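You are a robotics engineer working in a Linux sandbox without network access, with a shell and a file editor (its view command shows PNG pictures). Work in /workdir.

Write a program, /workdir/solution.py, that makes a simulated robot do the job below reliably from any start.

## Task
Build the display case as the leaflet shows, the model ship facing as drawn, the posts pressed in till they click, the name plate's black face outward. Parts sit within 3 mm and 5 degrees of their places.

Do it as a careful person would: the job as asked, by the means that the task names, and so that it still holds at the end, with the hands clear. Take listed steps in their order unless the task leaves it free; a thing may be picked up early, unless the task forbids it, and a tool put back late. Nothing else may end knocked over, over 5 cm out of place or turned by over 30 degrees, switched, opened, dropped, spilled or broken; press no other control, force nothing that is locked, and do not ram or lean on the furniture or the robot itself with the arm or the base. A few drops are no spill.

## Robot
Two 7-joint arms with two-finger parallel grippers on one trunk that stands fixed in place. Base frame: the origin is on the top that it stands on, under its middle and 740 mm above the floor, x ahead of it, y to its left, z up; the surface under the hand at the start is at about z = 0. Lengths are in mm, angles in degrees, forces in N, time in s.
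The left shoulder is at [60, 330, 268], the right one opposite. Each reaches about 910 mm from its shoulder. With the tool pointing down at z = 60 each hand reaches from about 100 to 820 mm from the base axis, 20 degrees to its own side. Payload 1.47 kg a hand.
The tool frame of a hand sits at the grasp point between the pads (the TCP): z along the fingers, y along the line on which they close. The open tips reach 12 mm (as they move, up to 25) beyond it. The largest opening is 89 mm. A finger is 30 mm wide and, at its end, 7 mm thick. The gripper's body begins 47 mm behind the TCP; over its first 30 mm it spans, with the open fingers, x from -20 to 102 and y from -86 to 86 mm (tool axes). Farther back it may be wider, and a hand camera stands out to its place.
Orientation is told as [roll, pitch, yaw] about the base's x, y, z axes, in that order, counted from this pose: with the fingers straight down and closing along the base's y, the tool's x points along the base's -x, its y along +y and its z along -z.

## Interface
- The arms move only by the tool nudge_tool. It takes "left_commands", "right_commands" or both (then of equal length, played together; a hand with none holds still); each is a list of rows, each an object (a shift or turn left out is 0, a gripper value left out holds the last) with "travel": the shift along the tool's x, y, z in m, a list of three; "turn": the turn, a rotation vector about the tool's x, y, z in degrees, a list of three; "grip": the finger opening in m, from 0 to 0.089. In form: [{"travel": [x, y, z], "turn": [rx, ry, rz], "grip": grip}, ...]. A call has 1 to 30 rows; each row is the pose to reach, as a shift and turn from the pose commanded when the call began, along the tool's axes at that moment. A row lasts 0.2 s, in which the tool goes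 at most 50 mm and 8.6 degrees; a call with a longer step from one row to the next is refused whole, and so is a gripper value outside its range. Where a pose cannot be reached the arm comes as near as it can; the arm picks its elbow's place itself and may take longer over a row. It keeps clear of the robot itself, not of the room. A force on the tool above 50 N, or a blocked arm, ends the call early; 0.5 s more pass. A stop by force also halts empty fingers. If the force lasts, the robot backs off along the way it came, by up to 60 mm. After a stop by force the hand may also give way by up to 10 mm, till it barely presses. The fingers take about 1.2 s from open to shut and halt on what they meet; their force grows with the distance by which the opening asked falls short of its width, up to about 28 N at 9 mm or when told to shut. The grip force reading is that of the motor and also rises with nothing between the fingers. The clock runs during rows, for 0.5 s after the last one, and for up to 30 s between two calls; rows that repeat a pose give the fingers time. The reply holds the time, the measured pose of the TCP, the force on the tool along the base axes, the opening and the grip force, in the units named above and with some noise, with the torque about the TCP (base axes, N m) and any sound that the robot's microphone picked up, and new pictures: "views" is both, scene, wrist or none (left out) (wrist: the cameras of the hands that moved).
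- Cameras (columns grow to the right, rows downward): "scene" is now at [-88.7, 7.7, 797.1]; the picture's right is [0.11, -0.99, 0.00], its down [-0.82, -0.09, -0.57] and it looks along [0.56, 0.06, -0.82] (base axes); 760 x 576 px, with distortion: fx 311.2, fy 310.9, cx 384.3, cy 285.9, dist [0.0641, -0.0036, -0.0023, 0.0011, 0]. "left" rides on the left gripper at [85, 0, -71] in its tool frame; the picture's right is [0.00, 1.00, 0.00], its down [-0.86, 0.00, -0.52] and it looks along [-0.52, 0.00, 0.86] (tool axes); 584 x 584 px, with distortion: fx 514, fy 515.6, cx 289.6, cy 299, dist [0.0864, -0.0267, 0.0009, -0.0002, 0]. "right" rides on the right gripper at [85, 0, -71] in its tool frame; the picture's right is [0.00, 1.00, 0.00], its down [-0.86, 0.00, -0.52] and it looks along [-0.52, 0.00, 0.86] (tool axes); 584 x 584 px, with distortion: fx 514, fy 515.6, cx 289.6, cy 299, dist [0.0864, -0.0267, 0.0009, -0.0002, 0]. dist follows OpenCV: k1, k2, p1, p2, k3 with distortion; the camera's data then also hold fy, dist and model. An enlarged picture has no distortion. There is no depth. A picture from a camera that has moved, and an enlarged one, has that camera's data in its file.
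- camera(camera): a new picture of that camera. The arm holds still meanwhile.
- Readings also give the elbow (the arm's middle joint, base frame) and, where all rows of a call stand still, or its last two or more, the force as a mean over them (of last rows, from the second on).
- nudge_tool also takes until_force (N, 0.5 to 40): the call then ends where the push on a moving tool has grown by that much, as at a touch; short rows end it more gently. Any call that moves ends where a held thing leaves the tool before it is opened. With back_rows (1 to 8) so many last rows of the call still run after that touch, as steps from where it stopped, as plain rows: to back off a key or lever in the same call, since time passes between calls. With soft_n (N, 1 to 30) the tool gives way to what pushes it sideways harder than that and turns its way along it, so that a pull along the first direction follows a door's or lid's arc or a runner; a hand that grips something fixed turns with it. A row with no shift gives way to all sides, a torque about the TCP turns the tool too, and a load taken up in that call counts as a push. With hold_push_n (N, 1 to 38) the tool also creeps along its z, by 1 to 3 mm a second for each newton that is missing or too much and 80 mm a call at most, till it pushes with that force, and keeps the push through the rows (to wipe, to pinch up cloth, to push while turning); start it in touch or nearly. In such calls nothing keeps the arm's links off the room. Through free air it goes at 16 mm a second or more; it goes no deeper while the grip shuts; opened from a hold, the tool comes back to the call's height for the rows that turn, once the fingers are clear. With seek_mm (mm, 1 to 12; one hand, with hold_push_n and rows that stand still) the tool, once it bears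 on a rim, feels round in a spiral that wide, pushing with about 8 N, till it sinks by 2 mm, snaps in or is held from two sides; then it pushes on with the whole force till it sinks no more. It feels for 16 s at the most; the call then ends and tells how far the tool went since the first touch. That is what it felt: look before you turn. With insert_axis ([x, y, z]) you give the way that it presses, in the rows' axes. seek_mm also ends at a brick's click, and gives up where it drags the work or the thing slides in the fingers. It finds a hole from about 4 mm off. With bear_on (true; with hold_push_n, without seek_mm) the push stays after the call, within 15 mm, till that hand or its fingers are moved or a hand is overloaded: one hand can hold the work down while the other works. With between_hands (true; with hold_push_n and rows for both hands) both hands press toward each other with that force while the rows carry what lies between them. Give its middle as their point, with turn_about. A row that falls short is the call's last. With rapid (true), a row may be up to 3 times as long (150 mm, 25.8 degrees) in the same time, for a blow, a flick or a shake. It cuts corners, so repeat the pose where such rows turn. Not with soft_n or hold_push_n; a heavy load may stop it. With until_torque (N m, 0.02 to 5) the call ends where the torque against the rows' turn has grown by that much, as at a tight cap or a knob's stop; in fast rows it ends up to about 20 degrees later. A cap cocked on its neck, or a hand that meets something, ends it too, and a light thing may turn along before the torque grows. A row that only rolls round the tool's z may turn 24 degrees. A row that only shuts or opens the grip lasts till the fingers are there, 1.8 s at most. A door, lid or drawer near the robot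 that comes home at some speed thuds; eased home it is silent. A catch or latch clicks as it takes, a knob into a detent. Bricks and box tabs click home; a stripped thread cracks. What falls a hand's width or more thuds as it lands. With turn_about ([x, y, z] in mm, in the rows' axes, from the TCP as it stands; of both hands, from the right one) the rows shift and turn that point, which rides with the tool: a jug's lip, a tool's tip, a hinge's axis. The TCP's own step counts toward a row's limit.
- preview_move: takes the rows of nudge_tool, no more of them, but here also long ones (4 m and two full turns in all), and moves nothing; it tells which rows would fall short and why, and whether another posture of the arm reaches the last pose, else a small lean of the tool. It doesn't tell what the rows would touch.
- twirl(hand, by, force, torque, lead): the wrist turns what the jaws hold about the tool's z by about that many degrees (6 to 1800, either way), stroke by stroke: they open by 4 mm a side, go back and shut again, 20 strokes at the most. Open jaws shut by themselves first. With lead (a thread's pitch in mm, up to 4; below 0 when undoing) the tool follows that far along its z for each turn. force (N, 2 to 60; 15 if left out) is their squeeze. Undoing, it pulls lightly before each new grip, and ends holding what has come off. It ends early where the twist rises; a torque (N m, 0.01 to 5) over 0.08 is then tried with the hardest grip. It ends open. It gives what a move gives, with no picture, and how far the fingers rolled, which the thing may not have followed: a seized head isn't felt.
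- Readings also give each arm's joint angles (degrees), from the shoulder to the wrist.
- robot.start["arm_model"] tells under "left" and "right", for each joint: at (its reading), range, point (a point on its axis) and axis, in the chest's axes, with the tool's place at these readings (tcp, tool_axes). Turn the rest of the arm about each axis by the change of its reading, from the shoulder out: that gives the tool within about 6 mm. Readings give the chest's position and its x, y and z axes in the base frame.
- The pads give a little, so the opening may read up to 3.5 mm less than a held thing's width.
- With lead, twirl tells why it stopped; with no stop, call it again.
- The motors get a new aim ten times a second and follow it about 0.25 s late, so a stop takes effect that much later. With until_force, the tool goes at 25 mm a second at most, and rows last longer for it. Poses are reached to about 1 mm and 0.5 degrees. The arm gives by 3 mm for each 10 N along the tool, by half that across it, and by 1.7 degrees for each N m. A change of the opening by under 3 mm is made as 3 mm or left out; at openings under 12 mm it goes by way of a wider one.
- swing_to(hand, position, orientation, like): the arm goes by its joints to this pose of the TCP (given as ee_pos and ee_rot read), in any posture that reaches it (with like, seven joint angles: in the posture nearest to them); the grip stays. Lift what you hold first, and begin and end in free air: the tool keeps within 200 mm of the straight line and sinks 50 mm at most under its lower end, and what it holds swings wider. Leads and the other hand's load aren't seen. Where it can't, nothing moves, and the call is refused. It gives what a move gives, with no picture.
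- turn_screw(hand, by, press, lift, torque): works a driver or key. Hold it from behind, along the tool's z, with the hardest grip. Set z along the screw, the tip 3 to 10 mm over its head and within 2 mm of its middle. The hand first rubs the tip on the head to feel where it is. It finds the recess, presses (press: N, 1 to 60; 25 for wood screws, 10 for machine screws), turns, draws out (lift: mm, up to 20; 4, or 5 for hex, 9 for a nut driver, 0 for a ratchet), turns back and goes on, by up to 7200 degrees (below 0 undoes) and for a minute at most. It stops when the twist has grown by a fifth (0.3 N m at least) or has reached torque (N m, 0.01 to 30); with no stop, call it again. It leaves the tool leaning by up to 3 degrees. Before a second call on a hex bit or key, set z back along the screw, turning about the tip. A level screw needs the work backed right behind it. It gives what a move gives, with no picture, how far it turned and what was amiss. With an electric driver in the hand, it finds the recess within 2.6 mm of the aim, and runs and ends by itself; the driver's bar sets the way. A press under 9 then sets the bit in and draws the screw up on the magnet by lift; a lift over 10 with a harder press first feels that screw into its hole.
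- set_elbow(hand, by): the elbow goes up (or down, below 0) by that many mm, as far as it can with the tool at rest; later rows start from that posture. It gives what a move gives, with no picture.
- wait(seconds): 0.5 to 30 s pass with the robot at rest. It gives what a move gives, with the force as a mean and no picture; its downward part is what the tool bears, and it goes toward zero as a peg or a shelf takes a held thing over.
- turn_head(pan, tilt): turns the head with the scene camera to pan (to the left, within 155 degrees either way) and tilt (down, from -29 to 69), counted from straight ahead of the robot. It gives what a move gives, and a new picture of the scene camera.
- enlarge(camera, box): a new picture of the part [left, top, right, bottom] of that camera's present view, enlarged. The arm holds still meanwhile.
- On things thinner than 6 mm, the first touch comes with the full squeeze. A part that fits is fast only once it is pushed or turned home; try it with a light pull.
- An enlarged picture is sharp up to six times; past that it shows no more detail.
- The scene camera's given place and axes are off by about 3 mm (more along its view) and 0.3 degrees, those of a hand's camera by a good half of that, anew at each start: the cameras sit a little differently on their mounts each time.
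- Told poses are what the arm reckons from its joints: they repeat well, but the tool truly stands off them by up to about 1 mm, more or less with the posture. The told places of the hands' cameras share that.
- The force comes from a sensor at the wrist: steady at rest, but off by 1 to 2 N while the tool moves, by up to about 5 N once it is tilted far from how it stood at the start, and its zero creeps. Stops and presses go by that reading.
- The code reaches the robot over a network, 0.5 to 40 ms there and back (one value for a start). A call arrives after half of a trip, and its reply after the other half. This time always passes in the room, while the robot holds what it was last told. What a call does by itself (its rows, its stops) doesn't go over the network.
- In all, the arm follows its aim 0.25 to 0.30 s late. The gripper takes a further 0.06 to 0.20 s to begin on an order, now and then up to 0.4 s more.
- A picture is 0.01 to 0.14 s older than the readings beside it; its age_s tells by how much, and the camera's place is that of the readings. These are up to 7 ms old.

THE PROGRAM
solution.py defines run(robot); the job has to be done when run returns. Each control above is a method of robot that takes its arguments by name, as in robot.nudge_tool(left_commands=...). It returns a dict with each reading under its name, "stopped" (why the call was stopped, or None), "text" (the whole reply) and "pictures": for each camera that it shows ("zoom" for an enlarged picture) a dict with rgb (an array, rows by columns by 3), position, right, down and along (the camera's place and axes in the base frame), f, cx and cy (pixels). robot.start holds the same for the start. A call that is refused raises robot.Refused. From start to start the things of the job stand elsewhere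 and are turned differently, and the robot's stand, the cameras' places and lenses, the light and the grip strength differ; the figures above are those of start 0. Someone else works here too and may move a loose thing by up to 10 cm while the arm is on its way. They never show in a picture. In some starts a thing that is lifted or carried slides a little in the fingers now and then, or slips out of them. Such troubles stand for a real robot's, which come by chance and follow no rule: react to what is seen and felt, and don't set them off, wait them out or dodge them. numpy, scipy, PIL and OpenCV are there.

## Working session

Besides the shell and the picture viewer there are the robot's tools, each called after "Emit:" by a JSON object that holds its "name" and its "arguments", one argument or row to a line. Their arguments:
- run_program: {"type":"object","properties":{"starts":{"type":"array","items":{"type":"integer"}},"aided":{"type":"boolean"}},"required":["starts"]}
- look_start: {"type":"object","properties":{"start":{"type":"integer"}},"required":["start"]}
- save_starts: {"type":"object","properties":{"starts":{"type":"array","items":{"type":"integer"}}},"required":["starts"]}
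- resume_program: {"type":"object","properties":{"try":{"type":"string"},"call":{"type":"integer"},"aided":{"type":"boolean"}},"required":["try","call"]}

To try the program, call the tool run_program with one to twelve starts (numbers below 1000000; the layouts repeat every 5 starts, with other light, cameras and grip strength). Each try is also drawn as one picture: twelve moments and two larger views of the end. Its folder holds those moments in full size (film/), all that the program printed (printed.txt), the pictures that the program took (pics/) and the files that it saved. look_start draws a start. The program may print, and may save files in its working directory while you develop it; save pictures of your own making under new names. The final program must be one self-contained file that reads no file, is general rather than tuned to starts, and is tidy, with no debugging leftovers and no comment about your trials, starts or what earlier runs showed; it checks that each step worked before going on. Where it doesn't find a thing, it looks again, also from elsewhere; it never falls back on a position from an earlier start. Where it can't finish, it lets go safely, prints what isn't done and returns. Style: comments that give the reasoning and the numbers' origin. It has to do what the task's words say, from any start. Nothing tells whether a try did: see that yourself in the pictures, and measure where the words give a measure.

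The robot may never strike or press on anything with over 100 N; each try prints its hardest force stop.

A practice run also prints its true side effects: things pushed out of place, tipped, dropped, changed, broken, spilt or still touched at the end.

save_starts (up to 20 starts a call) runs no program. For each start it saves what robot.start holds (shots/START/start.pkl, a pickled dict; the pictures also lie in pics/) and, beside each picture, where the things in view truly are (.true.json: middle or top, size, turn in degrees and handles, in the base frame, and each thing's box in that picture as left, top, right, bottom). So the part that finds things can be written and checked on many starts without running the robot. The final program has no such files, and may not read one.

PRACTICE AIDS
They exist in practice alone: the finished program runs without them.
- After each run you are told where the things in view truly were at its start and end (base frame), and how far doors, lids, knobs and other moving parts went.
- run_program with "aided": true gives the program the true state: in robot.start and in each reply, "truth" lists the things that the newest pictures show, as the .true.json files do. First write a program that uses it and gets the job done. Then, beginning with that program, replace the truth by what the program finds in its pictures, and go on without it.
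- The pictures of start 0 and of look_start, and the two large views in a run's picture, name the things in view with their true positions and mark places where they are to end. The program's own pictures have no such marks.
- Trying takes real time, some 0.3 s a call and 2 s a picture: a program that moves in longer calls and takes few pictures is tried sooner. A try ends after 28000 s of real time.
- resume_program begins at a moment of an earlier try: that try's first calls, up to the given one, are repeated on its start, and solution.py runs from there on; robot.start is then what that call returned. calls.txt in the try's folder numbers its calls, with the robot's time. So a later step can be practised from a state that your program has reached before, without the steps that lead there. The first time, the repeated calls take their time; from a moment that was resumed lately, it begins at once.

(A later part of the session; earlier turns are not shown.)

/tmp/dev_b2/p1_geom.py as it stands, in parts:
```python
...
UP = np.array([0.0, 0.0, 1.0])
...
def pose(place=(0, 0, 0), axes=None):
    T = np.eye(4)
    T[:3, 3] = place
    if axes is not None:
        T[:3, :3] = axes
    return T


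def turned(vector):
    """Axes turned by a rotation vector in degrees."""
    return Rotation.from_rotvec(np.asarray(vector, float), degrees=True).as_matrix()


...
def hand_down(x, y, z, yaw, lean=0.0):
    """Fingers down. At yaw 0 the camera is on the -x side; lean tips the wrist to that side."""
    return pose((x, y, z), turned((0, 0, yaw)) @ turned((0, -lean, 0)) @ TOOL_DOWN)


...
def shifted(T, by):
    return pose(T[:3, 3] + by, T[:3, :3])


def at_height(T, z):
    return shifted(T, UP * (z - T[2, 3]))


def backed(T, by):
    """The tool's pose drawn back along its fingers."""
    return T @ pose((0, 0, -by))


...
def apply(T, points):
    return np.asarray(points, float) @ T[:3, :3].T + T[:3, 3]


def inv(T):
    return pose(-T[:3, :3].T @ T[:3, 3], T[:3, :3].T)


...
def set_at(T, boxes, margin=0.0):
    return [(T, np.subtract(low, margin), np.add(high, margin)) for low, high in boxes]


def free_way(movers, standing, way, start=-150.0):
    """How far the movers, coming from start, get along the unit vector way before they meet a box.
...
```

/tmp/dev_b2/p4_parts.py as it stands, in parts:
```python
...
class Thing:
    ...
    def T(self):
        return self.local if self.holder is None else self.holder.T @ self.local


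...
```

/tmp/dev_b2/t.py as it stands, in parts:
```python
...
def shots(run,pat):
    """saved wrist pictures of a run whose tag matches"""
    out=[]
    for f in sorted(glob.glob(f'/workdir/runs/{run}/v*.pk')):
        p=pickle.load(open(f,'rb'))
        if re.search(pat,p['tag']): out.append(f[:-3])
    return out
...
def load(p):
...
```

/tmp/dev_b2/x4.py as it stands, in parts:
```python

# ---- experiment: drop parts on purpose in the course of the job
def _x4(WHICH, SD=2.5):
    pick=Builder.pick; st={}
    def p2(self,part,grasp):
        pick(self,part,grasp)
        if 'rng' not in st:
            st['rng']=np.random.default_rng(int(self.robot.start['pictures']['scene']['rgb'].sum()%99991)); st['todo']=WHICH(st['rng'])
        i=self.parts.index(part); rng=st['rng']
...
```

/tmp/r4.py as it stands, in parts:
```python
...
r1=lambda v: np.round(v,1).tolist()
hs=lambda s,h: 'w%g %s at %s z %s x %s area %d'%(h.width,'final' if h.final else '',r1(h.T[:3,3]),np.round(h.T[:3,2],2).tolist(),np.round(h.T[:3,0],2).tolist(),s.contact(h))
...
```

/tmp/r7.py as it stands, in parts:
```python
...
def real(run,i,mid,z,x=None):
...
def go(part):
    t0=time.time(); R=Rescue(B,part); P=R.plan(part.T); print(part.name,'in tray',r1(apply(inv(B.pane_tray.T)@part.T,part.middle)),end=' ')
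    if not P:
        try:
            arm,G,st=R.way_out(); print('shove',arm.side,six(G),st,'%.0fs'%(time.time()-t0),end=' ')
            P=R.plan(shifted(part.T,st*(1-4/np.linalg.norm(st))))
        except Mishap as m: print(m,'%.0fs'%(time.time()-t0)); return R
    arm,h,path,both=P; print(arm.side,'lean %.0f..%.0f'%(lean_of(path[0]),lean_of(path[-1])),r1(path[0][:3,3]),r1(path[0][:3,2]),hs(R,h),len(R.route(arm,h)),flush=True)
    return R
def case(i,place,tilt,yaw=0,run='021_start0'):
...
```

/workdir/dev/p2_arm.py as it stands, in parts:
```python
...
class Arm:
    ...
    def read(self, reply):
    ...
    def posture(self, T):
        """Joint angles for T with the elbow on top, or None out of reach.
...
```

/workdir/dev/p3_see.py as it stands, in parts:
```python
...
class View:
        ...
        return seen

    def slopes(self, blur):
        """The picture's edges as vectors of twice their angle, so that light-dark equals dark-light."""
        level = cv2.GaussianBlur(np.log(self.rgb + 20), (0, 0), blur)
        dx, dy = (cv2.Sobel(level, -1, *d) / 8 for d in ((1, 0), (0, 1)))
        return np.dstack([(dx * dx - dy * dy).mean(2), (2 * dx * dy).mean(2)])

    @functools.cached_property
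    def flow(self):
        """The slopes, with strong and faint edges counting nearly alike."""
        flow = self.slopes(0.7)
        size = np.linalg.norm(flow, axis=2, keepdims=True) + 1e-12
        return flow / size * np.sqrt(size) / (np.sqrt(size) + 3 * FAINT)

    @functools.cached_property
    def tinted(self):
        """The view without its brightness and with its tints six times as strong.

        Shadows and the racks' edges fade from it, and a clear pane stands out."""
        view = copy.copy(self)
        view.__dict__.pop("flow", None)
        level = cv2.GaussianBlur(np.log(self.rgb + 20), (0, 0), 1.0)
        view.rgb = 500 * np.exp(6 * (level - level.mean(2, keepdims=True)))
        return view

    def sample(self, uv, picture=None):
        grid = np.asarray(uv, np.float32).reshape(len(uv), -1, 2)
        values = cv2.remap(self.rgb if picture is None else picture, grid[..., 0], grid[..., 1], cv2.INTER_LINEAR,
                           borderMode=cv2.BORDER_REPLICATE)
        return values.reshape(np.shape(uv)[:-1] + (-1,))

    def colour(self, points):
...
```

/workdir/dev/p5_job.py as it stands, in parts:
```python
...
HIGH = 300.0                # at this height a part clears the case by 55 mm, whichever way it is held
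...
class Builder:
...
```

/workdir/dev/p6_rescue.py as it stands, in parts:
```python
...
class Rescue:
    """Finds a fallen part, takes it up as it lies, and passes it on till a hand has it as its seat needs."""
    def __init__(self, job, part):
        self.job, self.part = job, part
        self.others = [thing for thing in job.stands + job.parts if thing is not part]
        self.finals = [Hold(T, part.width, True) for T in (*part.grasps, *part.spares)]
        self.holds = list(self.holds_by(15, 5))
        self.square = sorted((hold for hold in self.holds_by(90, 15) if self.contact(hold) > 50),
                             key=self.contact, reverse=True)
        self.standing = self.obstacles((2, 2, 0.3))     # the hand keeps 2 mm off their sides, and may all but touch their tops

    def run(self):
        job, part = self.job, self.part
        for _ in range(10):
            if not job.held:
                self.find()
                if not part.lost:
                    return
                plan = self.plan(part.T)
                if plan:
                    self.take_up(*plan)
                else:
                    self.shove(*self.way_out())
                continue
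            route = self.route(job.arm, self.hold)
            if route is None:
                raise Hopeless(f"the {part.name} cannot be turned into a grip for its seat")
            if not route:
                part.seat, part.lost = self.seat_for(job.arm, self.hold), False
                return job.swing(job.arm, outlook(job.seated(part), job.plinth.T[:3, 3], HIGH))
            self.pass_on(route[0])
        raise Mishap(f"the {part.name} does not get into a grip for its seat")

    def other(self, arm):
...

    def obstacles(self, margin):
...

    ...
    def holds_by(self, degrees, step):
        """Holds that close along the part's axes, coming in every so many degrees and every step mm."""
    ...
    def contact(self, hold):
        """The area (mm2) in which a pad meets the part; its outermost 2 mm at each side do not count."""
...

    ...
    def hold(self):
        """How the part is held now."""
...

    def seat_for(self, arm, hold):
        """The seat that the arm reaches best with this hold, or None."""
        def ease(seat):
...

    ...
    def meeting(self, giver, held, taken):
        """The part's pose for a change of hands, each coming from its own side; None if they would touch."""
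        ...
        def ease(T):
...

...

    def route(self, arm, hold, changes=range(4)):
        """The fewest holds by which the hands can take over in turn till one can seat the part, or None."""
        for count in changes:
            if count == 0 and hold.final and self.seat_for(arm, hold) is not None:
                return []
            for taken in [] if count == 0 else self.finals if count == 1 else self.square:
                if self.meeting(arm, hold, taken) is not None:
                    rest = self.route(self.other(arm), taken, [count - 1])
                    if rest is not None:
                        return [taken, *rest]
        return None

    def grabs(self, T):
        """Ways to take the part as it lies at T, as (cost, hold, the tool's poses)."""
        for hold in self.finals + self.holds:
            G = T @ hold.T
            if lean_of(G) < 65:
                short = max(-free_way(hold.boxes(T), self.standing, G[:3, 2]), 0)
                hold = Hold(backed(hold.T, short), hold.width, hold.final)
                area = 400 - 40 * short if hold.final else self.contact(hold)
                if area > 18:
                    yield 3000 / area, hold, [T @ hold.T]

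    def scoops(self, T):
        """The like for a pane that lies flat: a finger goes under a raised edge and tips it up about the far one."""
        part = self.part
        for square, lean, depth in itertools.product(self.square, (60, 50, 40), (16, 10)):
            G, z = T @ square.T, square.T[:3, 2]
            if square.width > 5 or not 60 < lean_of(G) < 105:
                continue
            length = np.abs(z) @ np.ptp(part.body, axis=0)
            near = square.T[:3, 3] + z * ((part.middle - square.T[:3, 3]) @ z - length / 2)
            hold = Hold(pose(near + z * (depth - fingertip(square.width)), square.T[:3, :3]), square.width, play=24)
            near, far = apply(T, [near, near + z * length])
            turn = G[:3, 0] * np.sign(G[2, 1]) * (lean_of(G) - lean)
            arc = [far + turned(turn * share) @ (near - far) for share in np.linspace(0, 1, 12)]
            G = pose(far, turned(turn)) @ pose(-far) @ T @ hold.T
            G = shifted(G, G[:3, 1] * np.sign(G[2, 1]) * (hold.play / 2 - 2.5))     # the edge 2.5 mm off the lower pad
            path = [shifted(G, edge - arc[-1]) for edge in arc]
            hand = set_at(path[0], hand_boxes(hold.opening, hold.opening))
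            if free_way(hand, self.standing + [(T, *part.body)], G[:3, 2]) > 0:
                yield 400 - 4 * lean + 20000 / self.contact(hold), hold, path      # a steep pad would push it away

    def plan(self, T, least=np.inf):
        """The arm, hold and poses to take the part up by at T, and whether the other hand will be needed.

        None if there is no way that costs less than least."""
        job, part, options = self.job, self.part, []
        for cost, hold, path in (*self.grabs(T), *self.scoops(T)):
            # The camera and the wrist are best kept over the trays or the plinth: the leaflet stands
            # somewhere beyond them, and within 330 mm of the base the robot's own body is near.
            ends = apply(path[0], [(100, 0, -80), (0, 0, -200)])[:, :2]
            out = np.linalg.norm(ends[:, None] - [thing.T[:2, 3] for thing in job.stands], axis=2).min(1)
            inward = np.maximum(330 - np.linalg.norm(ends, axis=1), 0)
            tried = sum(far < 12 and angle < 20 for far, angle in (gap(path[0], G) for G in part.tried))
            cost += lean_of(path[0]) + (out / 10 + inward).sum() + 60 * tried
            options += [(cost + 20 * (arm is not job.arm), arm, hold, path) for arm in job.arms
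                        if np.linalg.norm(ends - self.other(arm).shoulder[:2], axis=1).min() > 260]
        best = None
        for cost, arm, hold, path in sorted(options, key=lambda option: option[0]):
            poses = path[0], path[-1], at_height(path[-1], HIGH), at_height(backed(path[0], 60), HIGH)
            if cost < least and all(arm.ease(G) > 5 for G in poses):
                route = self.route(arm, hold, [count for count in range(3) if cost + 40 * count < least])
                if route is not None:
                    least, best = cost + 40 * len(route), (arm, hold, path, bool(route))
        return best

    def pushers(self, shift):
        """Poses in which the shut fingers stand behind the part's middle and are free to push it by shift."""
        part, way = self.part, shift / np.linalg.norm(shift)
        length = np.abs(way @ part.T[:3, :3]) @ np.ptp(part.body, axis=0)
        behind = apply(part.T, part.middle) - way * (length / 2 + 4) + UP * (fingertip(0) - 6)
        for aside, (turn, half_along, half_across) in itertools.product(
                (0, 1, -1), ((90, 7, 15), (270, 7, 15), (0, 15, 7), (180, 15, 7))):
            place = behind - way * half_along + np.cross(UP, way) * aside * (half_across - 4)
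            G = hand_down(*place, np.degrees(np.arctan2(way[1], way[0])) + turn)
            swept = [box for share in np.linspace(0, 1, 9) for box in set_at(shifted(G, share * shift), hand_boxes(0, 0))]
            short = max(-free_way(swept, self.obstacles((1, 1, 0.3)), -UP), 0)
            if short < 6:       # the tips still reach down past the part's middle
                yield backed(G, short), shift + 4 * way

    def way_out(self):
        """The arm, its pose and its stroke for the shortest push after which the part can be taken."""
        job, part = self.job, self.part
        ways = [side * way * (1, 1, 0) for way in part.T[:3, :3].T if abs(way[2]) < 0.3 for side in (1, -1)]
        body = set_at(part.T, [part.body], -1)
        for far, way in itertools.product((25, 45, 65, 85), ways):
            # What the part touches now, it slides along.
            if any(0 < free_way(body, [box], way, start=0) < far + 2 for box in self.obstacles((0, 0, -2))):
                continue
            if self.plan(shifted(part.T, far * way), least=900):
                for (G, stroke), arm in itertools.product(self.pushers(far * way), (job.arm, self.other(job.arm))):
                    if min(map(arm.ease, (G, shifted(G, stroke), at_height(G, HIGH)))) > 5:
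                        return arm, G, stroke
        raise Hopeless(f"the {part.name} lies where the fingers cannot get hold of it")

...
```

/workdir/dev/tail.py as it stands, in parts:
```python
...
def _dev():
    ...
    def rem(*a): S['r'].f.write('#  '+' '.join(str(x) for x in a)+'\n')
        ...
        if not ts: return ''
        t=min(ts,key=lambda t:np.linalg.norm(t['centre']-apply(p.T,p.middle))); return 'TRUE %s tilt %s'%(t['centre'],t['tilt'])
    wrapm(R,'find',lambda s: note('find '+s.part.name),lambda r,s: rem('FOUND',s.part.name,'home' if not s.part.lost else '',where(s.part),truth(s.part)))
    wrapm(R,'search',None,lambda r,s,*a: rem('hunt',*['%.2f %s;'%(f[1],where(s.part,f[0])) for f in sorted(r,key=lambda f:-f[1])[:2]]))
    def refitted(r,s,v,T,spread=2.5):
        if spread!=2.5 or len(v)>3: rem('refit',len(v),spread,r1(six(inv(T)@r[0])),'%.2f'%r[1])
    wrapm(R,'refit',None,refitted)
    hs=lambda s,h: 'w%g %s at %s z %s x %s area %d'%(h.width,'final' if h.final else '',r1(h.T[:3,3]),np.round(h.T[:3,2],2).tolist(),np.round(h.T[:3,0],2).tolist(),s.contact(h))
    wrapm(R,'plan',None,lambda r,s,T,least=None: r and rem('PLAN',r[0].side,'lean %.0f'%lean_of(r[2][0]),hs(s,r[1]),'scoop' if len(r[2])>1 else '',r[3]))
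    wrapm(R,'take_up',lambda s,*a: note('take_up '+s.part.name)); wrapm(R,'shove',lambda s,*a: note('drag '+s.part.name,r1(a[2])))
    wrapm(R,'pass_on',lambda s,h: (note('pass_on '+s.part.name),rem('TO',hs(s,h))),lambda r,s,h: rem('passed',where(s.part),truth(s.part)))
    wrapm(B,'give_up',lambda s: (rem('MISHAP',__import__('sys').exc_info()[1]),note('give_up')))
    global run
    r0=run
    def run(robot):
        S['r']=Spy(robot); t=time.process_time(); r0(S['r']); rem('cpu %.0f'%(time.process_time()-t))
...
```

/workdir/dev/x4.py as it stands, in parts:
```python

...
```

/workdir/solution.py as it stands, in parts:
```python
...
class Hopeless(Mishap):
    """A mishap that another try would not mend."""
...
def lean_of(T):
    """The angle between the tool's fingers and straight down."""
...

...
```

Emit:
{"name": "run_program", "arguments": {
  "starts": [2],
  "aided": true
}}

```text
start 2: the program crashed; ended at 91 s after 42 calls; force stops 0; side effects: none; picture: runs/024_start2/film.png
truly, at the start (base frame, mm): plinth middle [447.0, 121.0, 11.0], turned 74.0 degrees; star backdrop middle [350.0, -102.0, 53.0], turned 91.0 degrees; wide pane middle [393.0, -102.0, 53.0], turned 91.0 degrees; narrow pane middle [436.0, -101.0, 53.0], turned 91.0 degrees; narrow pane middle [479.0, -101.0, 53.0], turned 91.0 degrees; name plate middle [522.0, -100.0, 20.0], turned 91.0 degrees; model ship middle [526.0, 363.0, 35.0], turned 89.0 degrees; case lid middle [418.0, 363.0, 20.0], turned 89.0 degrees; corner post middle [322.0, 340.0, 60.0], turned 89.0 degrees; corner post middle [323.0, 388.0, 60.0], turned 89.0 degrees; corner post middle [323.0, 435.0, 60.0], turned 89.0 degrees; post tray middle [434.0, 362.0, 10.0], turned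 89.0 degrees; pane tray middle [435.0, -101.0, 11.0], turned 91.0 degrees; display case leaflet middle [165.0, -9.0, 133.0], turned 90.0 degrees
truly, at the end (base frame, mm): plinth middle [447.0, 121.0, 11.0], turned 74.0 degrees; star backdrop middle [350.0, -102.0, 53.0], turned 91.0 degrees; wide pane middle [393.0, -102.0, 53.0], turned 91.0 degrees; narrow pane middle [436.0, -101.0, 53.0], turned 91.0 degrees; narrow pane middle [479.0, -101.0, 53.0], turned 91.0 degrees; name plate middle [522.0, -100.0, 20.0], turned 91.0 degrees; model ship middle [526.0, 363.0, 35.0], turned 89.0 degrees; case lid middle [418.0, 363.0, 20.0], turned 89.0 degrees; corner post middle [322.0, 292.0, 60.0], turned 89.0 degrees; corner post middle [322.0, 340.0, 60.0], turned 89.0 degrees; corner post middle [323.0, 388.0, 60.0], turned 89.0 degrees; corner post middle [323.0, 435.0, 60.0], turned 89.0 degrees; post tray middle [434.0, 362.0, 10.0], turned 89.0 degrees
0 0 0.2 w 27.2 tipcorner z 0.2 boxes 0.2 [0.2 0.2 0.2] [-0.05  0.04  0.  ]
0 15 15.2 w 27.2 tipcorner z -0.0 boxes 0.0 [0.  0.5 0.5] [-0.1   0.01 -0.02]
0 30 30.4 w 27.2 tipcorner z 0.4 boxes 0.4 [0.  1.2 0.9] [-0.16  0.05 -0.1 ]
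0 40 40.1 w 27.2 tipcorner z -1.0 boxes -1.0 [0.2 0.9 1.5] [-0.14  0.02 -0.11]
0 50 50.0 w 27.2 tipcorner z 0.5 boxes -0.8 [0.  1.4 1.6] [-0.13  0.13 -0.18]
0 56 56.0 w 27.2 tipcorner z 1.6 boxes -0.5 [-0.3  1.5  1.7] [-0.12  0.12 -0.18]
Traceback (most recent call last):
  File "solution.py", line 1917, in run
    job.swing(arm,at_height(T,300)); arm.line(at_height(T,55))
    ~~~~~~~~~^^^^^^^^^^^^^^^^^^^^^^
  File "solution.py", line 1195, in swing
    raise Mishap(f"the {arm.side} hand cannot get to {np.round(T[:3, 3])}")
<run_path>.Mishap: the right hand cannot get to [ 480. -400.  300.]
```

```bash
cd /workdir; cat runs/024_start2/printed.txt
```

```text
0 0 0.2 w 27.2 tipcorner z 0.2 boxes 0.2 [0.2 0.2 0.2] [-0.05  0.04  0.  ]
0 15 15.2 w 27.2 tipcorner z -0.0 boxes 0.0 [0.  0.5 0.5] [-0.1   0.01 -0.02]
0 30 30.4 w 27.2 tipcorner z 0.4 boxes 0.4 [0.  1.2 0.9] [-0.16  0.05 -0.1 ]
0 40 40.1 w 27.2 tipcorner z -1.0 boxes -1.0 [0.2 0.9 1.5] [-0.14  0.02 -0.11]
0 50 50.0 w 27.2 tipcorner z 0.5 boxes -0.8 [0.  1.4 1.6] [-0.13  0.13 -0.18]
0 56 56.0 w 27.2 tipcorner z 1.6 boxes -0.5 [-0.3  1.5  1.7] [-0.12  0.12 -0.18]
Traceback (most recent call last):
  File "solution.py", line 1917, in run
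    job.swing(arm,at_height(T,300)); arm.line(at_height(T,55))
    ~~~~~~~~~^^^^^^^^^^^^^^^^^^^^^^
  File "solution.py", line 1195, in swing
    raise Mishap(f"the {arm.side} hand cannot get to {np.round(T[:3, 3])}")
<run_path>.Mishap: the right hand cannot get to [ 480. -400.  300.]
```

```bash
cd /workdir; python3 - <<'E'
def sub(f,a,b):
    s=open(f).read(); assert s.count(a)==1,(f,a,s.count(a)); open(f,'w').write(s.replace(a,b))
f='dev/p6_rescue.py'
sub(f,"for square, lean, depth in itertools.product(self.square, (60, 50, 40), (16, 10)):","for square, lean, depth in itertools.product(self.square, (60, 50, 40), (16, 10, 6)):")
sub(f,"(hold.play / 2 - 2.5))     # the edge 2.5 mm off the lower pad","(hold.play / 2 - min(depth / 5, 2.5)))     # the edge just off the lower pad")
sub(f,"""        for aside, (turn, half_along, half_across) in itertools.product(
                (0, 1, -1), ((90, 7, 15), (270, 7, 15), (0, 15, 7), (180, 15, 7))):
            place = behind - way * half_along + np.cross(UP, way) * aside * (half_across - 4)
            G = hand_down(*place, np.degrees(np.arctan2(way[1], way[0])) + turn)
""","""        for aside, turn in itertools.product(sorted(range(-11, 12), key=abs), (90, 270, 0, 180)):
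            half_along, half_across = (7, 15) if turn % 180 else (15, 7)
            if abs(aside) > half_across - 4:
                continue
            place = behind - way * half_along + np.cross(UP, way) * aside
            G = hand_down(*place, np.degrees(np.arctan2(way[1], way[0])) + turn)
""")
sub(f,"        length = np.abs(way @ part.T[:3, :3])","        standing = self.obstacles((0.7, 0.7, 0.3))\n        length = np.abs(way @ part.T[:3, :3])")
sub(f,"free_way(swept, self.obstacles((1, 1, 0.3)), -UP)","free_way(swept, standing, -UP)")
sub(f,"""            if self.plan(shifted(part.T, far * way), least=900):
                for (G, stroke), arm in itertools.product(self.pushers(far * way), (job.arm, self.other(job.arm))):
                    if min(map(arm.ease, (G, shifted(G, stroke), at_height(G, HIGH)))) > 5:
                        return arm, G, stroke
""","""            push = next(((arm, G, stroke) for G, stroke in self.pushers(far * way) for arm in (job.arm, self.other(job.arm))
                         if min(map(arm.ease, (G, shifted(G, stroke), at_height(G, HIGH)))) > 5), None)
            if push and self.plan(shifted(part.T, far * way), least=900):
                return push
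""")
E
OMP_NUM_THREADS=1 python3 /tmp/r7.py
```

```text
star backdrop in tray [-3.2, 53.2, 48.9] shove right [ 389.46 -151.56   68.      7.18  179.86    0.  ] [ -2.31 -28.91   0.  ] 11s right lean 14..14 [394.9, -297.0, 87.7] [-0.2, 0.0, -1.0] w3  at [50.0, 0.0, 85.1] z [0.0, 0.0, -1.0] x [-1.0, 0.0, -0.0] area 537 2
star backdrop in tray [-0.4, 151.7, 6.4] shove right [ 287.7  -153.37   25.8     6.35 -179.89   -0.  ] [  4.87 -68.83   0.  ] 22s right lean 40..40 [349.9, -344.0, 34.1] [-0.6, -0.0, -0.8] w3  at [60.0, 0.0, 109.1] z [0.0, 0.0, -1.0] x [1.0, 0.0, 0.0] area 69 2
name plate in tray [-2.0, -67.0, 6.5] the name plate lies where the fingers cannot get hold of it 67s
name plate in tray [0.0, -66.0, 6.5] the name plate lies where the fingers cannot get hold of it 17s
wide pane in tray [-0.0, 84.0, 22.5] shove right [157.3   -7.61  46.43 171.9  -53.38   0.  ] [16.43 23.9   0.  ] 11s left lean 60..60 [273.3, 108.1, 38.7] [-0.5, -0.7, -0.5] w3  at [73.6, 0.0, 75.0] z [-1.0, 0.0, -0.0] x [0.0, 0.0, -1.0] area 260 2
```

```bash
cd /workdir; cat > /tmp/r8.py <<'E'
__name__='x'; exec(open('/tmp/r7.py').read())
B=Builder(Rb); p=ld(shots('021_start0','pick star')[0]); load(p); part=B.parts[10]
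for q in B.parts[5:10]: q.holder,q.local=B.plinth,q.seats[0]
B.arm=B.arms[1]
for y in (-67,-66):
  part.holder=None; part.local=B.pane_tray.T@pose((0,y,6.5),turned((-90,0,0)))@pose(-part.middle)
  R=Rescue(B,part); way=part.T[:3,0]
  for far in (25,45,65):
    body=set_at(part.T,[part.body],-1); t0=time.time()
    bl=[round(free_way(body,[box],way,start=0)) for box in R.obstacles((0,0,-2)) if 0<free_way(body,[box],way,start=0)<far+2]
    pu=list(R.pushers(far*way)); T=shifted(part.T,far*way); g=sorted(R.grabs(T),key=lambda g:g[0])
    print(y,far,bl,len(pu),len(g),[(round(c),hs(R,h),R.route(B.arm,h,range(3)) is not None) for c,h,_ in g[:2]],'%.0fs'%(time.time()-t0))
E
OMP_NUM_THREADS=1 python3 /tmp/r8.py
```

```text
-67 25 [] 4 0 [] 4s
-67 45 [] 4 4 [(52, 'w24  at [20.0, -23.9, 12.0] z [0.0, 1.0, 0.0] x [-1.0, 0.0, 0.0] area 57', False), (67, 'w24  at [25.0, -23.9, 12.0] z [0.0, 1.0, 0.0] x [-1.0, 0.0, 0.0] area 45', False)] 8s
-67 65 [] 4 4 [(46, 'w24  at [15.0, -23.9, 12.0] z [0.0, 1.0, 0.0] x [-1.0, 0.0, 0.0] area 65', False), (46, 'w24  at [10.0, -23.9, 12.0] z [0.0, 1.0, 0.0] x [-1.0, 0.0, 0.0] area 65', False)] 5s
-66 25 [] 4 0 [] 3s
-66 45 [] 4 4 [(52, 'w24  at [20.0, -23.9, 12.0] z [0.0, 1.0, 0.0] x [-1.0, 0.0, 0.0] area 57', False), (67, 'w24  at [25.0, -23.9, 12.0] z [0.0, 1.0, 0.0] x [-1.0, 0.0, 0.0] area 45', False)] 8s
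-66 65 [] 4 4 [(46, 'w24  at [15.0, -23.9, 12.0] z [0.0, 1.0, 0.0] x [-1.0, 0.0, 0.0] area 65', False), (46, 'w24  at [10.0, -23.9, 12.0] z [0.0, 1.0, 0.0] x [-1.0, 0.0, 0.0] area 65', False)] 4s
```

```bash
cd /workdir; python3 - <<'E'
def sub(f,a,b):
    s=open(f).read(); assert s.count(a)==1,(f,a,s.count(a)); open(f,'w').write(s.replace(a,b))
f='dev/p6_rescue.py'
s=open(f).read()
a=s.index("    def route(self, arm"); b=s.index("    def grabs(self")
s=s[:a]+'''    @functools.cache
    def relay(self, arm, hold, count):
        """So many holds by which the hands can take over in turn till one can seat the part, or None."""
        if count == 0:
            return [] if hold.final and self.seat_for(arm, hold) is not None else None
        for taken in self.finals if count == 1 else self.square:
            rest = self.relay(self.other(arm), taken, count - 1)
            if rest is not None and self.meeting(arm, hold, taken) is not None:
                return [taken, *rest]
        return None

    def route(self, arm, hold, most=3):
        """The shortest relay of at most so many changes of hands, or None."""
        relays = (self.relay(arm, hold, count) for count in range(most + 1))
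        return next((relay for relay in relays if relay is not None), None)

'''+s[b:]
open(f,'w').write(s)
sub(f,"self.route(arm, hold, [count for count in range(3) if cost + 40 * count < least])","self.route(arm, hold, int(min((least - cost) / 40, 3)))")
E
OMP_NUM_THREADS=1 python3 /tmp/r7.py
```

```text
star backdrop in tray [-3.2, 53.2, 48.9] shove right [ 389.46 -151.56   68.      7.18  179.86    0.  ] [ -2.31 -28.91   0.  ] 11s right lean 14..14 [394.9, -297.0, 87.7] [-0.2, 0.0, -1.0] w3  at [50.0, 0.0, 85.1] z [0.0, 0.0, -1.0] x [-1.0, 0.0, -0.0] area 537 2
star backdrop in tray [-0.4, 151.7, 6.4] shove right [ 287.7  -153.37   25.8     6.35 -179.89   -0.  ] [  4.87 -68.83   0.  ] 25s right lean 40..40 [349.9, -344.0, 34.1] [-0.6, -0.0, -0.8] w3  at [60.0, 0.0, 109.1] z [0.0, 0.0, -1.0] x [1.0, 0.0, 0.0] area 69 2
name plate in tray [-2.0, -67.0, 6.5] the name plate lies where the fingers cannot get hold of it 25s
name plate in tray [0.0, -66.0, 6.5] the name plate lies where the fingers cannot get hold of it 19s
wide pane in tray [-0.0, 84.0, 22.5] shove right [157.3   -7.61  46.43 171.9  -53.38   0.  ] [16.43 23.9   0.  ] 10s left lean 60..60 [273.3, 108.1, 38.7] [-0.5, -0.7, -0.5] w3  at [73.6, 0.0, 75.0] z [-1.0, 0.0, -0.0] x [0.0, 0.0, -1.0] area 260 2
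```

```bash
cd /workdir; cat > /tmp/r8.py <<'E'
__name__='x'; exec(open('/tmp/r7.py').read())
B=Builder(Rb); p=ld(shots('021_start0','pick star')[0]); load(p); part=B.parts[10]
for q in B.parts[5:10]: q.holder,q.local=B.plinth,q.seats[0]
B.arm=B.arms[1]
part.holder=None; part.local=B.pane_tray.T@pose((0,-66,6.5),turned((-90,0,0)))@pose(-part.middle)
R=Rescue(B,part); way=part.T[:3,0]; print(len(R.square))
for c in (1,2):
  for arm in B.arms: print(c,arm.side,[hs(R,h)[:60] for h in R.square if R.relay(arm,h,c) is not None][:4],sum(R.relay(arm,h,c) is not None for h in R.square))
T=shifted(part.T,65*way); g=sorted(R.grabs(T),key=lambda g:g[0])
for c,h,_ in g: print(hs(R,h),[[hs(R,t) for t in R.square if R.meeting(arm,h,t) is not None][:3] for arm in B.arms[:1]])
E
OMP_NUM_THREADS=1 python3 /tmp/r8.py
```

```text
56
1 left ['w3  at [0.0, 0.0, -5.1] z [-0.0, 0.0, 1.0] x [1.0, 0.0, 0.0]', 'w3  at [0.0, 0.0, -5.1] z [-0.0, 0.0, 1.0] x [-1.0, 0.0, -0.'] 2
1 right ['w3  at [0.0, 0.0, -5.1] z [-0.0, 0.0, 1.0] x [1.0, 0.0, 0.0]', 'w3  at [0.0, 0.0, -5.1] z [-0.0, 0.0, 1.0] x [-1.0, 0.0, -0.'] 2
2 left ['w60  at [0.0, 0.0, 25.0] z [0.0, -0.0, -1.0] x [0.0, 1.0, -0', 'w60  at [0.0, 0.0, 25.0] z [0.0, -0.0, -1.0] x [0.0, -1.0, 0'] 2
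2 right ['w60  at [0.0, 0.0, 25.0] z [0.0, -0.0, -1.0] x [0.0, 1.0, -0', 'w60  at [0.0, 0.0, 25.0] z [0.0, -0.0, -1.0] x [0.0, -1.0, 0'] 2
w24  at [15.0, -23.9, 12.0] z [0.0, 1.0, 0.0] x [-1.0, 0.0, 0.0] area 65 [['w3  at [-30.0, 0.0, 29.1] z [0.0, 0.0, -1.0] x [-1.0, 0.0, -0.0] area 260', 'w3  at [-30.0, 0.0, 29.1] z [0.0, 0.0, -1.0] x [1.0, 0.0, 0.0] area 260', 'w3  at [-30.0, 0.0, -5.1] z [-0.0, 0.0, 1.0] x [1.0, 0.0, 0.0] area 260']]
w24  at [10.0, -23.9, 12.0] z [0.0, 1.0, 0.0] x [-1.0, 0.0, 0.0] area 65 [['w3  at [-30.0, 0.0, 29.1] z [0.0, 0.0, -1.0] x [-1.0, 0.0, -0.0] area 260', 'w3  at [-30.0, 0.0, 29.1] z [0.0, 0.0, -1.0] x [1.0, 0.0, 0.0] area 260', 'w3  at [-30.0, 0.0, -5.1] z [-0.0, 0.0, 1.0] x [1.0, 0.0, 0.0] area 260']]
w24  at [5.0, -23.9, 12.0] z [0.0, 1.0, 0.0] x [-1.0, 0.0, 0.0] area 65 [['w60  at [0.0, 13.0, 12.0] z [0.0, -1.0, 0.0] x [0.0, -0.0, -1.0] area 72', 'w60  at [0.0, 13.0, 12.0] z [0.0, -1.0, 0.0] x [0.0, 0.0, 1.0] area 72']]
w24  at [0.0, -23.9, 12.0] z [0.0, 1.0, 0.0] x [-1.0, 0.0, 0.0] area 65 [['w60  at [0.0, 13.0, 12.0] z [0.0, -1.0, 0.0] x [0.0, -0.0, -1.0] area 72', 'w60  at [0.0, 13.0, 12.0] z [0.0, -1.0, 0.0] x [0.0, 0.0, 1.0] area 72']]
```

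```bash
cd /workdir; python3 - <<'E'
def sub(f,a,b):
    s=open(f).read(); assert s.count(a)==1,(f,a,s.count(a)); open(f,'w').write(s.replace(a,b))
f='dev/p6_rescue.py'
sub(f,"""        self.square = sorted((hold for hold in self.holds_by(90, 15) if self.contact(hold) > 50),
                             key=self.contact, reverse=True)
""","""        square = self.holds_by(90, 7 if part.name == "name plate" else 15)      # two hands barely fit on the plate
        self.square = sorted((hold for hold in square if self.contact(hold) > 50), key=self.contact, reverse=True)
""")
E
cat > /tmp/r9.py <<'E'
__name__='x'; exec(open('/tmp/r7.py').read())
for a in [((-2,-67,6.5),-90),((0,-66,6.5),90),((0,-102,12),-62),((0,-87,16.5),90),((0,-160,1.5),90),((10,-160,1.5),-90,30)]: case(10,*a)
E
OMP_NUM_THREADS=1 python3 /tmp/r9.py
```

```text
name plate in tray [-2.0, -67.0, 6.5] shove right [ 508.99 -163.77   30.5   130.42 -124.06    0.  ] [  1.45 -28.96  -0.  ] 18s right lean 0..0 [515.4, -272.6, 30.5] [-0.0, -0.0, -1.0] w24  at [-35.0, -23.9, 12.0] z [0.0, 1.0, 0.0] x [1.0, 0.0, 0.0] area 20 2
name plate in tray [0.0, -66.0, 6.5] shove right [ 513.79 -259.65   30.5   130.42 -124.06    0.  ] [-2.45 48.94  0.  ] 26s right lean 0..0 [508.1, -145.8, 30.5] [0.0, -0.0, -1.0] w24  at [20.0, 23.9, 12.0] z [-0.0, -1.0, 0.0] x [-1.0, 0.0, 0.0] area 57 3
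name plate in tray [0.0, -102.0, 12.0] right lean 2..2 [556.7, -208.4, 30.1] [0.0, 0.0, -1.0] w60  at [0.0, -20.3, 12.2] z [0.0, 0.87, -0.5] x [0.0, -0.5, -0.87] area 30 2
name plate in tray [0.0, -87.0, 16.5] right lean 0..0 [527.3, -209.9, 36.4] [0.0, 0.0, -1.0] w60  at [0.0, 19.8, 7.0] z [0.0, -1.0, 0.0] x [0.0, -0.0, -1.0] area 50 2
name plate in tray [0.0, -160.0, 1.5] right lean 0..0 [604.7, -196.0, 25.4] [0.0, -0.0, -1.0] w24  at [10.0, 23.8, 12.0] z [-0.0, -1.0, 0.0] x [-1.0, 0.0, 0.0] area 78 1
name plate in tray [10.0, -160.0, 1.5] right lean 0..0 [608.9, -193.3, 21.3] [0.0, 0.0, -1.0] w60  at [0.0, -19.7, 7.0] z [0.0, 1.0, -0.0] x [0.0, 0.0, 1.0] area 60 2
```

```bash
cd /workdir; python3 - <<'E'
def sub(f,a,b):
    s=open(f).read(); assert s.count(a)==1,(f,a,s.count(a)); open(f,'w').write(s.replace(a,b))
f='dev/p6_rescue.py'
sub(f,"""                plan = self.plan(part.T)
""","""                plan = self.plan(part.T)[1]
""")
sub(f,"""        \"\"\"The arm, hold and poses to take the part up by at T, and whether the other hand will be needed.

        None if there is no way that costs less than least.\"\"\"""","""        \"\"\"The best way to take the part up at T, if one costs less than least, with its cost before it.

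        A way is the arm, the hold, the tool's poses, and whether the other hand will be needed.\"\"\"""")
sub(f,"""(arm, hold, path, bool(route))
        return best
""","""(arm, hold, path, bool(route))
        return least, best
""")
sub(f,"""        body = set_at(part.T, [part.body], -1)
        for far""","""        body = set_at(part.T, [part.body], -1)
        least, best = np.inf, None
        for far""")
sub(f,"""            if push and self.plan(shifted(part.T, far * way), least=900):
                return push
        raise Hopeless(f"the {part.name} lies where the fingers cannot get hold of it")
""","""            if push:
                cost, plan = self.plan(shifted(part.T, far * way), least - far / 2)
                if plan:
                    least, best = cost + far / 2, push
        if best is None:
            raise Hopeless(f"the {part.name} lies where the fingers cannot get hold of it")
        return best
""")
sub(f,"for the shortest push after which the part can be taken","for a short push after which the part can be taken well")
sub('dev/tail.py',"""lambda r,s,T,least=None: r and rem('PLAN',r[0].side,'lean %.0f'%lean_of(r[2][0]),hs(s,r[1]),'scoop' if len(r[2])>1 else '',r[3]))""",
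"""lambda r,s,T,least=None: least is None and r[1] and rem('PLAN %.0f'%r[0],r[1][0].side,'lean %.0f'%lean_of(r[1][2][0]),hs(s,r[1][1]),'scoop' if len(r[1][2])>1 else '',len(s.route(*r[1][:2]))))""")
sub('/tmp/r7.py',"P=R.plan(part.T);","P=R.plan(part.T)[1];")
sub('/tmp/r7.py',"np.linalg.norm(st))))","np.linalg.norm(st))))[1]")
E
OMP_NUM_THREADS=1 python3 /tmp/r7.py;  dev/mk; cat dev/x4.py >> solution.py; echo '_x4(lambda r: [5,6+r.integers(2),8,10],2.5)' >> solution.py
```

```text
star backdrop in tray [-3.2, 53.2, 48.9] shove right [ 379.38 -290.2    68.    179.86   -7.18    0.  ] [ 2.31 28.91 -0.  ] 20s right lean 33..33 [403.6, -132.4, 70.3] [-0.3, -0.5, -0.8] w3  at [-64.7, 0.0, 67.1] z [0.5, 0.0, -0.87] x [-0.87, 0.0, -0.5] area 327 1
star backdrop in tray [-0.4, 151.7, 6.4] shove right [ 287.7  -153.37   25.8     6.35 -179.89   -0.  ] [  6.28 -88.78   0.  ] 31s right lean 40..40 [350.3, -348.9, 34.1] [-0.6, -0.0, -0.8] w3  at [45.0, 0.0, 109.1] z [0.0, 0.0, -1.0] x [1.0, 0.0, 0.0] area 156 2
name plate in tray [-2.0, -67.0, 6.5] shove right [ 508.99 -163.77   30.5   130.42 -124.06    0.  ] [  2.45 -48.94  -0.  ] 23s right lean 0..0 [515.4, -272.6, 30.5] [-0.0, -0.0, -1.0] w24  at [-15.0, -23.9, 12.0] z [0.0, 1.0, 0.0] x [1.0, 0.0, 0.0] area 65 3
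name plate in tray [0.0, -66.0, 6.5] the name plate lies where the fingers cannot get hold of it 16s
wide pane in tray [-0.0, 84.0, 22.5] shove right [157.3   -7.61  46.43 171.9  -53.38   0.  ] [39.09 56.86  0.  ] 42s left lean 60..60 [243.7, 171.0, 35.3] [-0.5, -0.7, -0.5] w3  at [67.6, 0.0, 15.0] z [-1.0, 0.0, -0.0] x [-0.0, 0.0, 1.0] area 416 2
```

```bash
cd /workdir; python3 - <<'E'
def sub(f,a,b):
    s=open(f).read(); assert s.count(a)==1,(f,a,s.count(a)); open(f,'w').write(s.replace(a,b))
f='dev/p6_rescue.py'
sub(f,"""        ways = [side * way * (1, 1, 0) for way in part.T[:3, :3].T if abs(way[2]) < 0.3 for side in (1, -1)]
""","""        racks = job.pane_tray.T[:3, 0]      # a part that lies nearly along them is led by them
        ways = [side * (racks if abs(edge @ racks) > 0.99 else edge * (1, 1, 0))
                for edge in part.T[:3, :3].T if abs(edge[2]) < 0.3 for side in (1, -1)]
""")
sub(f,"""            if any(0 < free_way(body, [box], way, start=0) < far + 2 for box in self.obstacles((0, 0, -2))):
                continue
""","""            blocked = any(0 < free_way(body, [box], way, start=0) < far + 2 for box in self.obstacles((0, 0, -2)))
            if blocked or not self.rests(shifted(part.T, far * way)):
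                continue
""")
sub(f,"""    def pushers(self, shift):""","""    def rests(self, T):
        \"\"\"Whether the part would stay as it is at T: seen from above, what it touches there surrounds its middle.\"\"\"
        points = apply(T, list(itertools.product(*np.linspace(*self.part.body, 20).T)))
        near = np.zeros(len(points), bool)
        for B, low, high in self.obstacles(2.5):
            local = apply(inv(B), points)
            near |= ((low < local) & (local < high)).all(1)
        middle = apply(T, self.part.middle)[:2].tolist()
        return near.any() and cv2.pointPolygonTest(cv2.convexHull(np.float32(points[near, :2])), middle, True) > 4

    def pushers(self, shift):""")
E
cat > /tmp/r9.py <<'E'
__name__='x'; exec(open('/tmp/r7.py').read())
real('022_start4',5,(390.9,-221.4,48.9),(0.25,-0.02,0.97))
real('022_start5',5,(292.6,-222.7,6.7),(0.99,0.07,0.13))
case(10,(0,-66,6.5),-90,3)
R=case(8,(0,84,22.5),90,0,'022_start1')
for c,h,path in sorted(R.scoops(R.part.T),key=lambda x:x[0])[:60]:
    if abs(h.T[0,2])>.5: print(round(c),r1(path[0][:3,3]),r1(path[0][:3,2]),round(lean_of(path[0])),[[round(a.ease(G)) for G in (path[0],at_height(path[-1],HIGH), at_height(backed(path[0], 60), HIGH))] for a in B.arms],B.arms[0].posture(at_height(backed(path[0], 60), HIGH)))
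E
OMP_NUM_THREADS=1 python3 /tmp/r9.py | head -14
```

```text
star backdrop in tray [-3.2, 53.2, 48.9] shove right [ 379.03 -290.36   68.    179.89   -6.32    0.  ] [ 2.04 28.93  0.  ] 16s right lean 33..33 [403.4, -132.3, 70.4] [-0.3, -0.5, -0.8] w3  at [-64.8, 0.0, 67.2] z [0.5, 0.0, -0.87] x [-0.87, 0.0, -0.5] area 326 1
star backdrop in tray [-0.4, 151.7, 6.4] shove right [ 288.59 -152.72   25.8     5.15 -179.93   -0.  ] [  5.09 -88.85  -0.  ] 29s right lean 40..40 [349.1, -349.0, 34.1] [-0.6, -0.0, -0.8] w3  at [45.0, 0.0, 109.1] z [0.0, 0.0, -1.0] x [1.0, 0.0, 0.0] area 156 2
name plate in tray [0.0, -66.0, 6.5] shove right [ 508.86 -161.19   30.5   130.42 -124.06    0.  ] [  2.45 -48.94  -0.  ] 28s right lean 0..0 [515.6, -275.6, 30.5] [-0.0, -0.0, -1.0] w24  at [-20.0, -23.9, 12.0] z [0.0, 1.0, 0.0] x [1.0, 0.0, 0.0] area 57 3
wide pane in tray [-0.0, 84.0, 22.5] shove right [157.3   -7.61  46.43 171.9  -53.38   0.  ] [16.43 23.9   0.  ] 22s left lean 60..60 [273.3, 108.1, 38.7] [-0.5, -0.7, -0.5] w3  at [73.6, 0.0, 75.0] z [-1.0, 0.0, -0.0] x [0.0, 0.0, -1.0] area 260 2
328 [134.4, 12.1, 43.1] [0.4, 0.6, -0.6] 50 [[30, 54, 46], [16, -5, -73]] [  82.26   12.28   17.67   96.36  -24.33  117.89 -115.69]
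328 [134.4, 12.1, 43.1] [0.4, 0.6, -0.6] 50 [[30, 59, 46], [16, -5, -73]] [ 82.26  12.28  17.69  96.37 -24.31 117.88  64.34]
328 [209.4, 121.2, 43.1] [-0.4, -0.6, -0.6] 50 [[17, -19, 8], [-1, 15, -1]] [ 44.28 -46.2  -32.67 148.85  25.81  84.97 -16.89]
328 [209.4, 121.2, 43.1] [-0.4, -0.6, -0.6] 50 [[17, -19, 9], [-1, 15, -1]] [ 44.28 -46.15 -32.68 148.83  25.82  84.96 163.08]
```

```bash
cd /workdir; dev/mk; cat dev/x4.py >> solution.py; echo '_x4(lambda r: [5,6+r.integers(2),8,10],4)' >> solution.py
```

```text
(no output)
```

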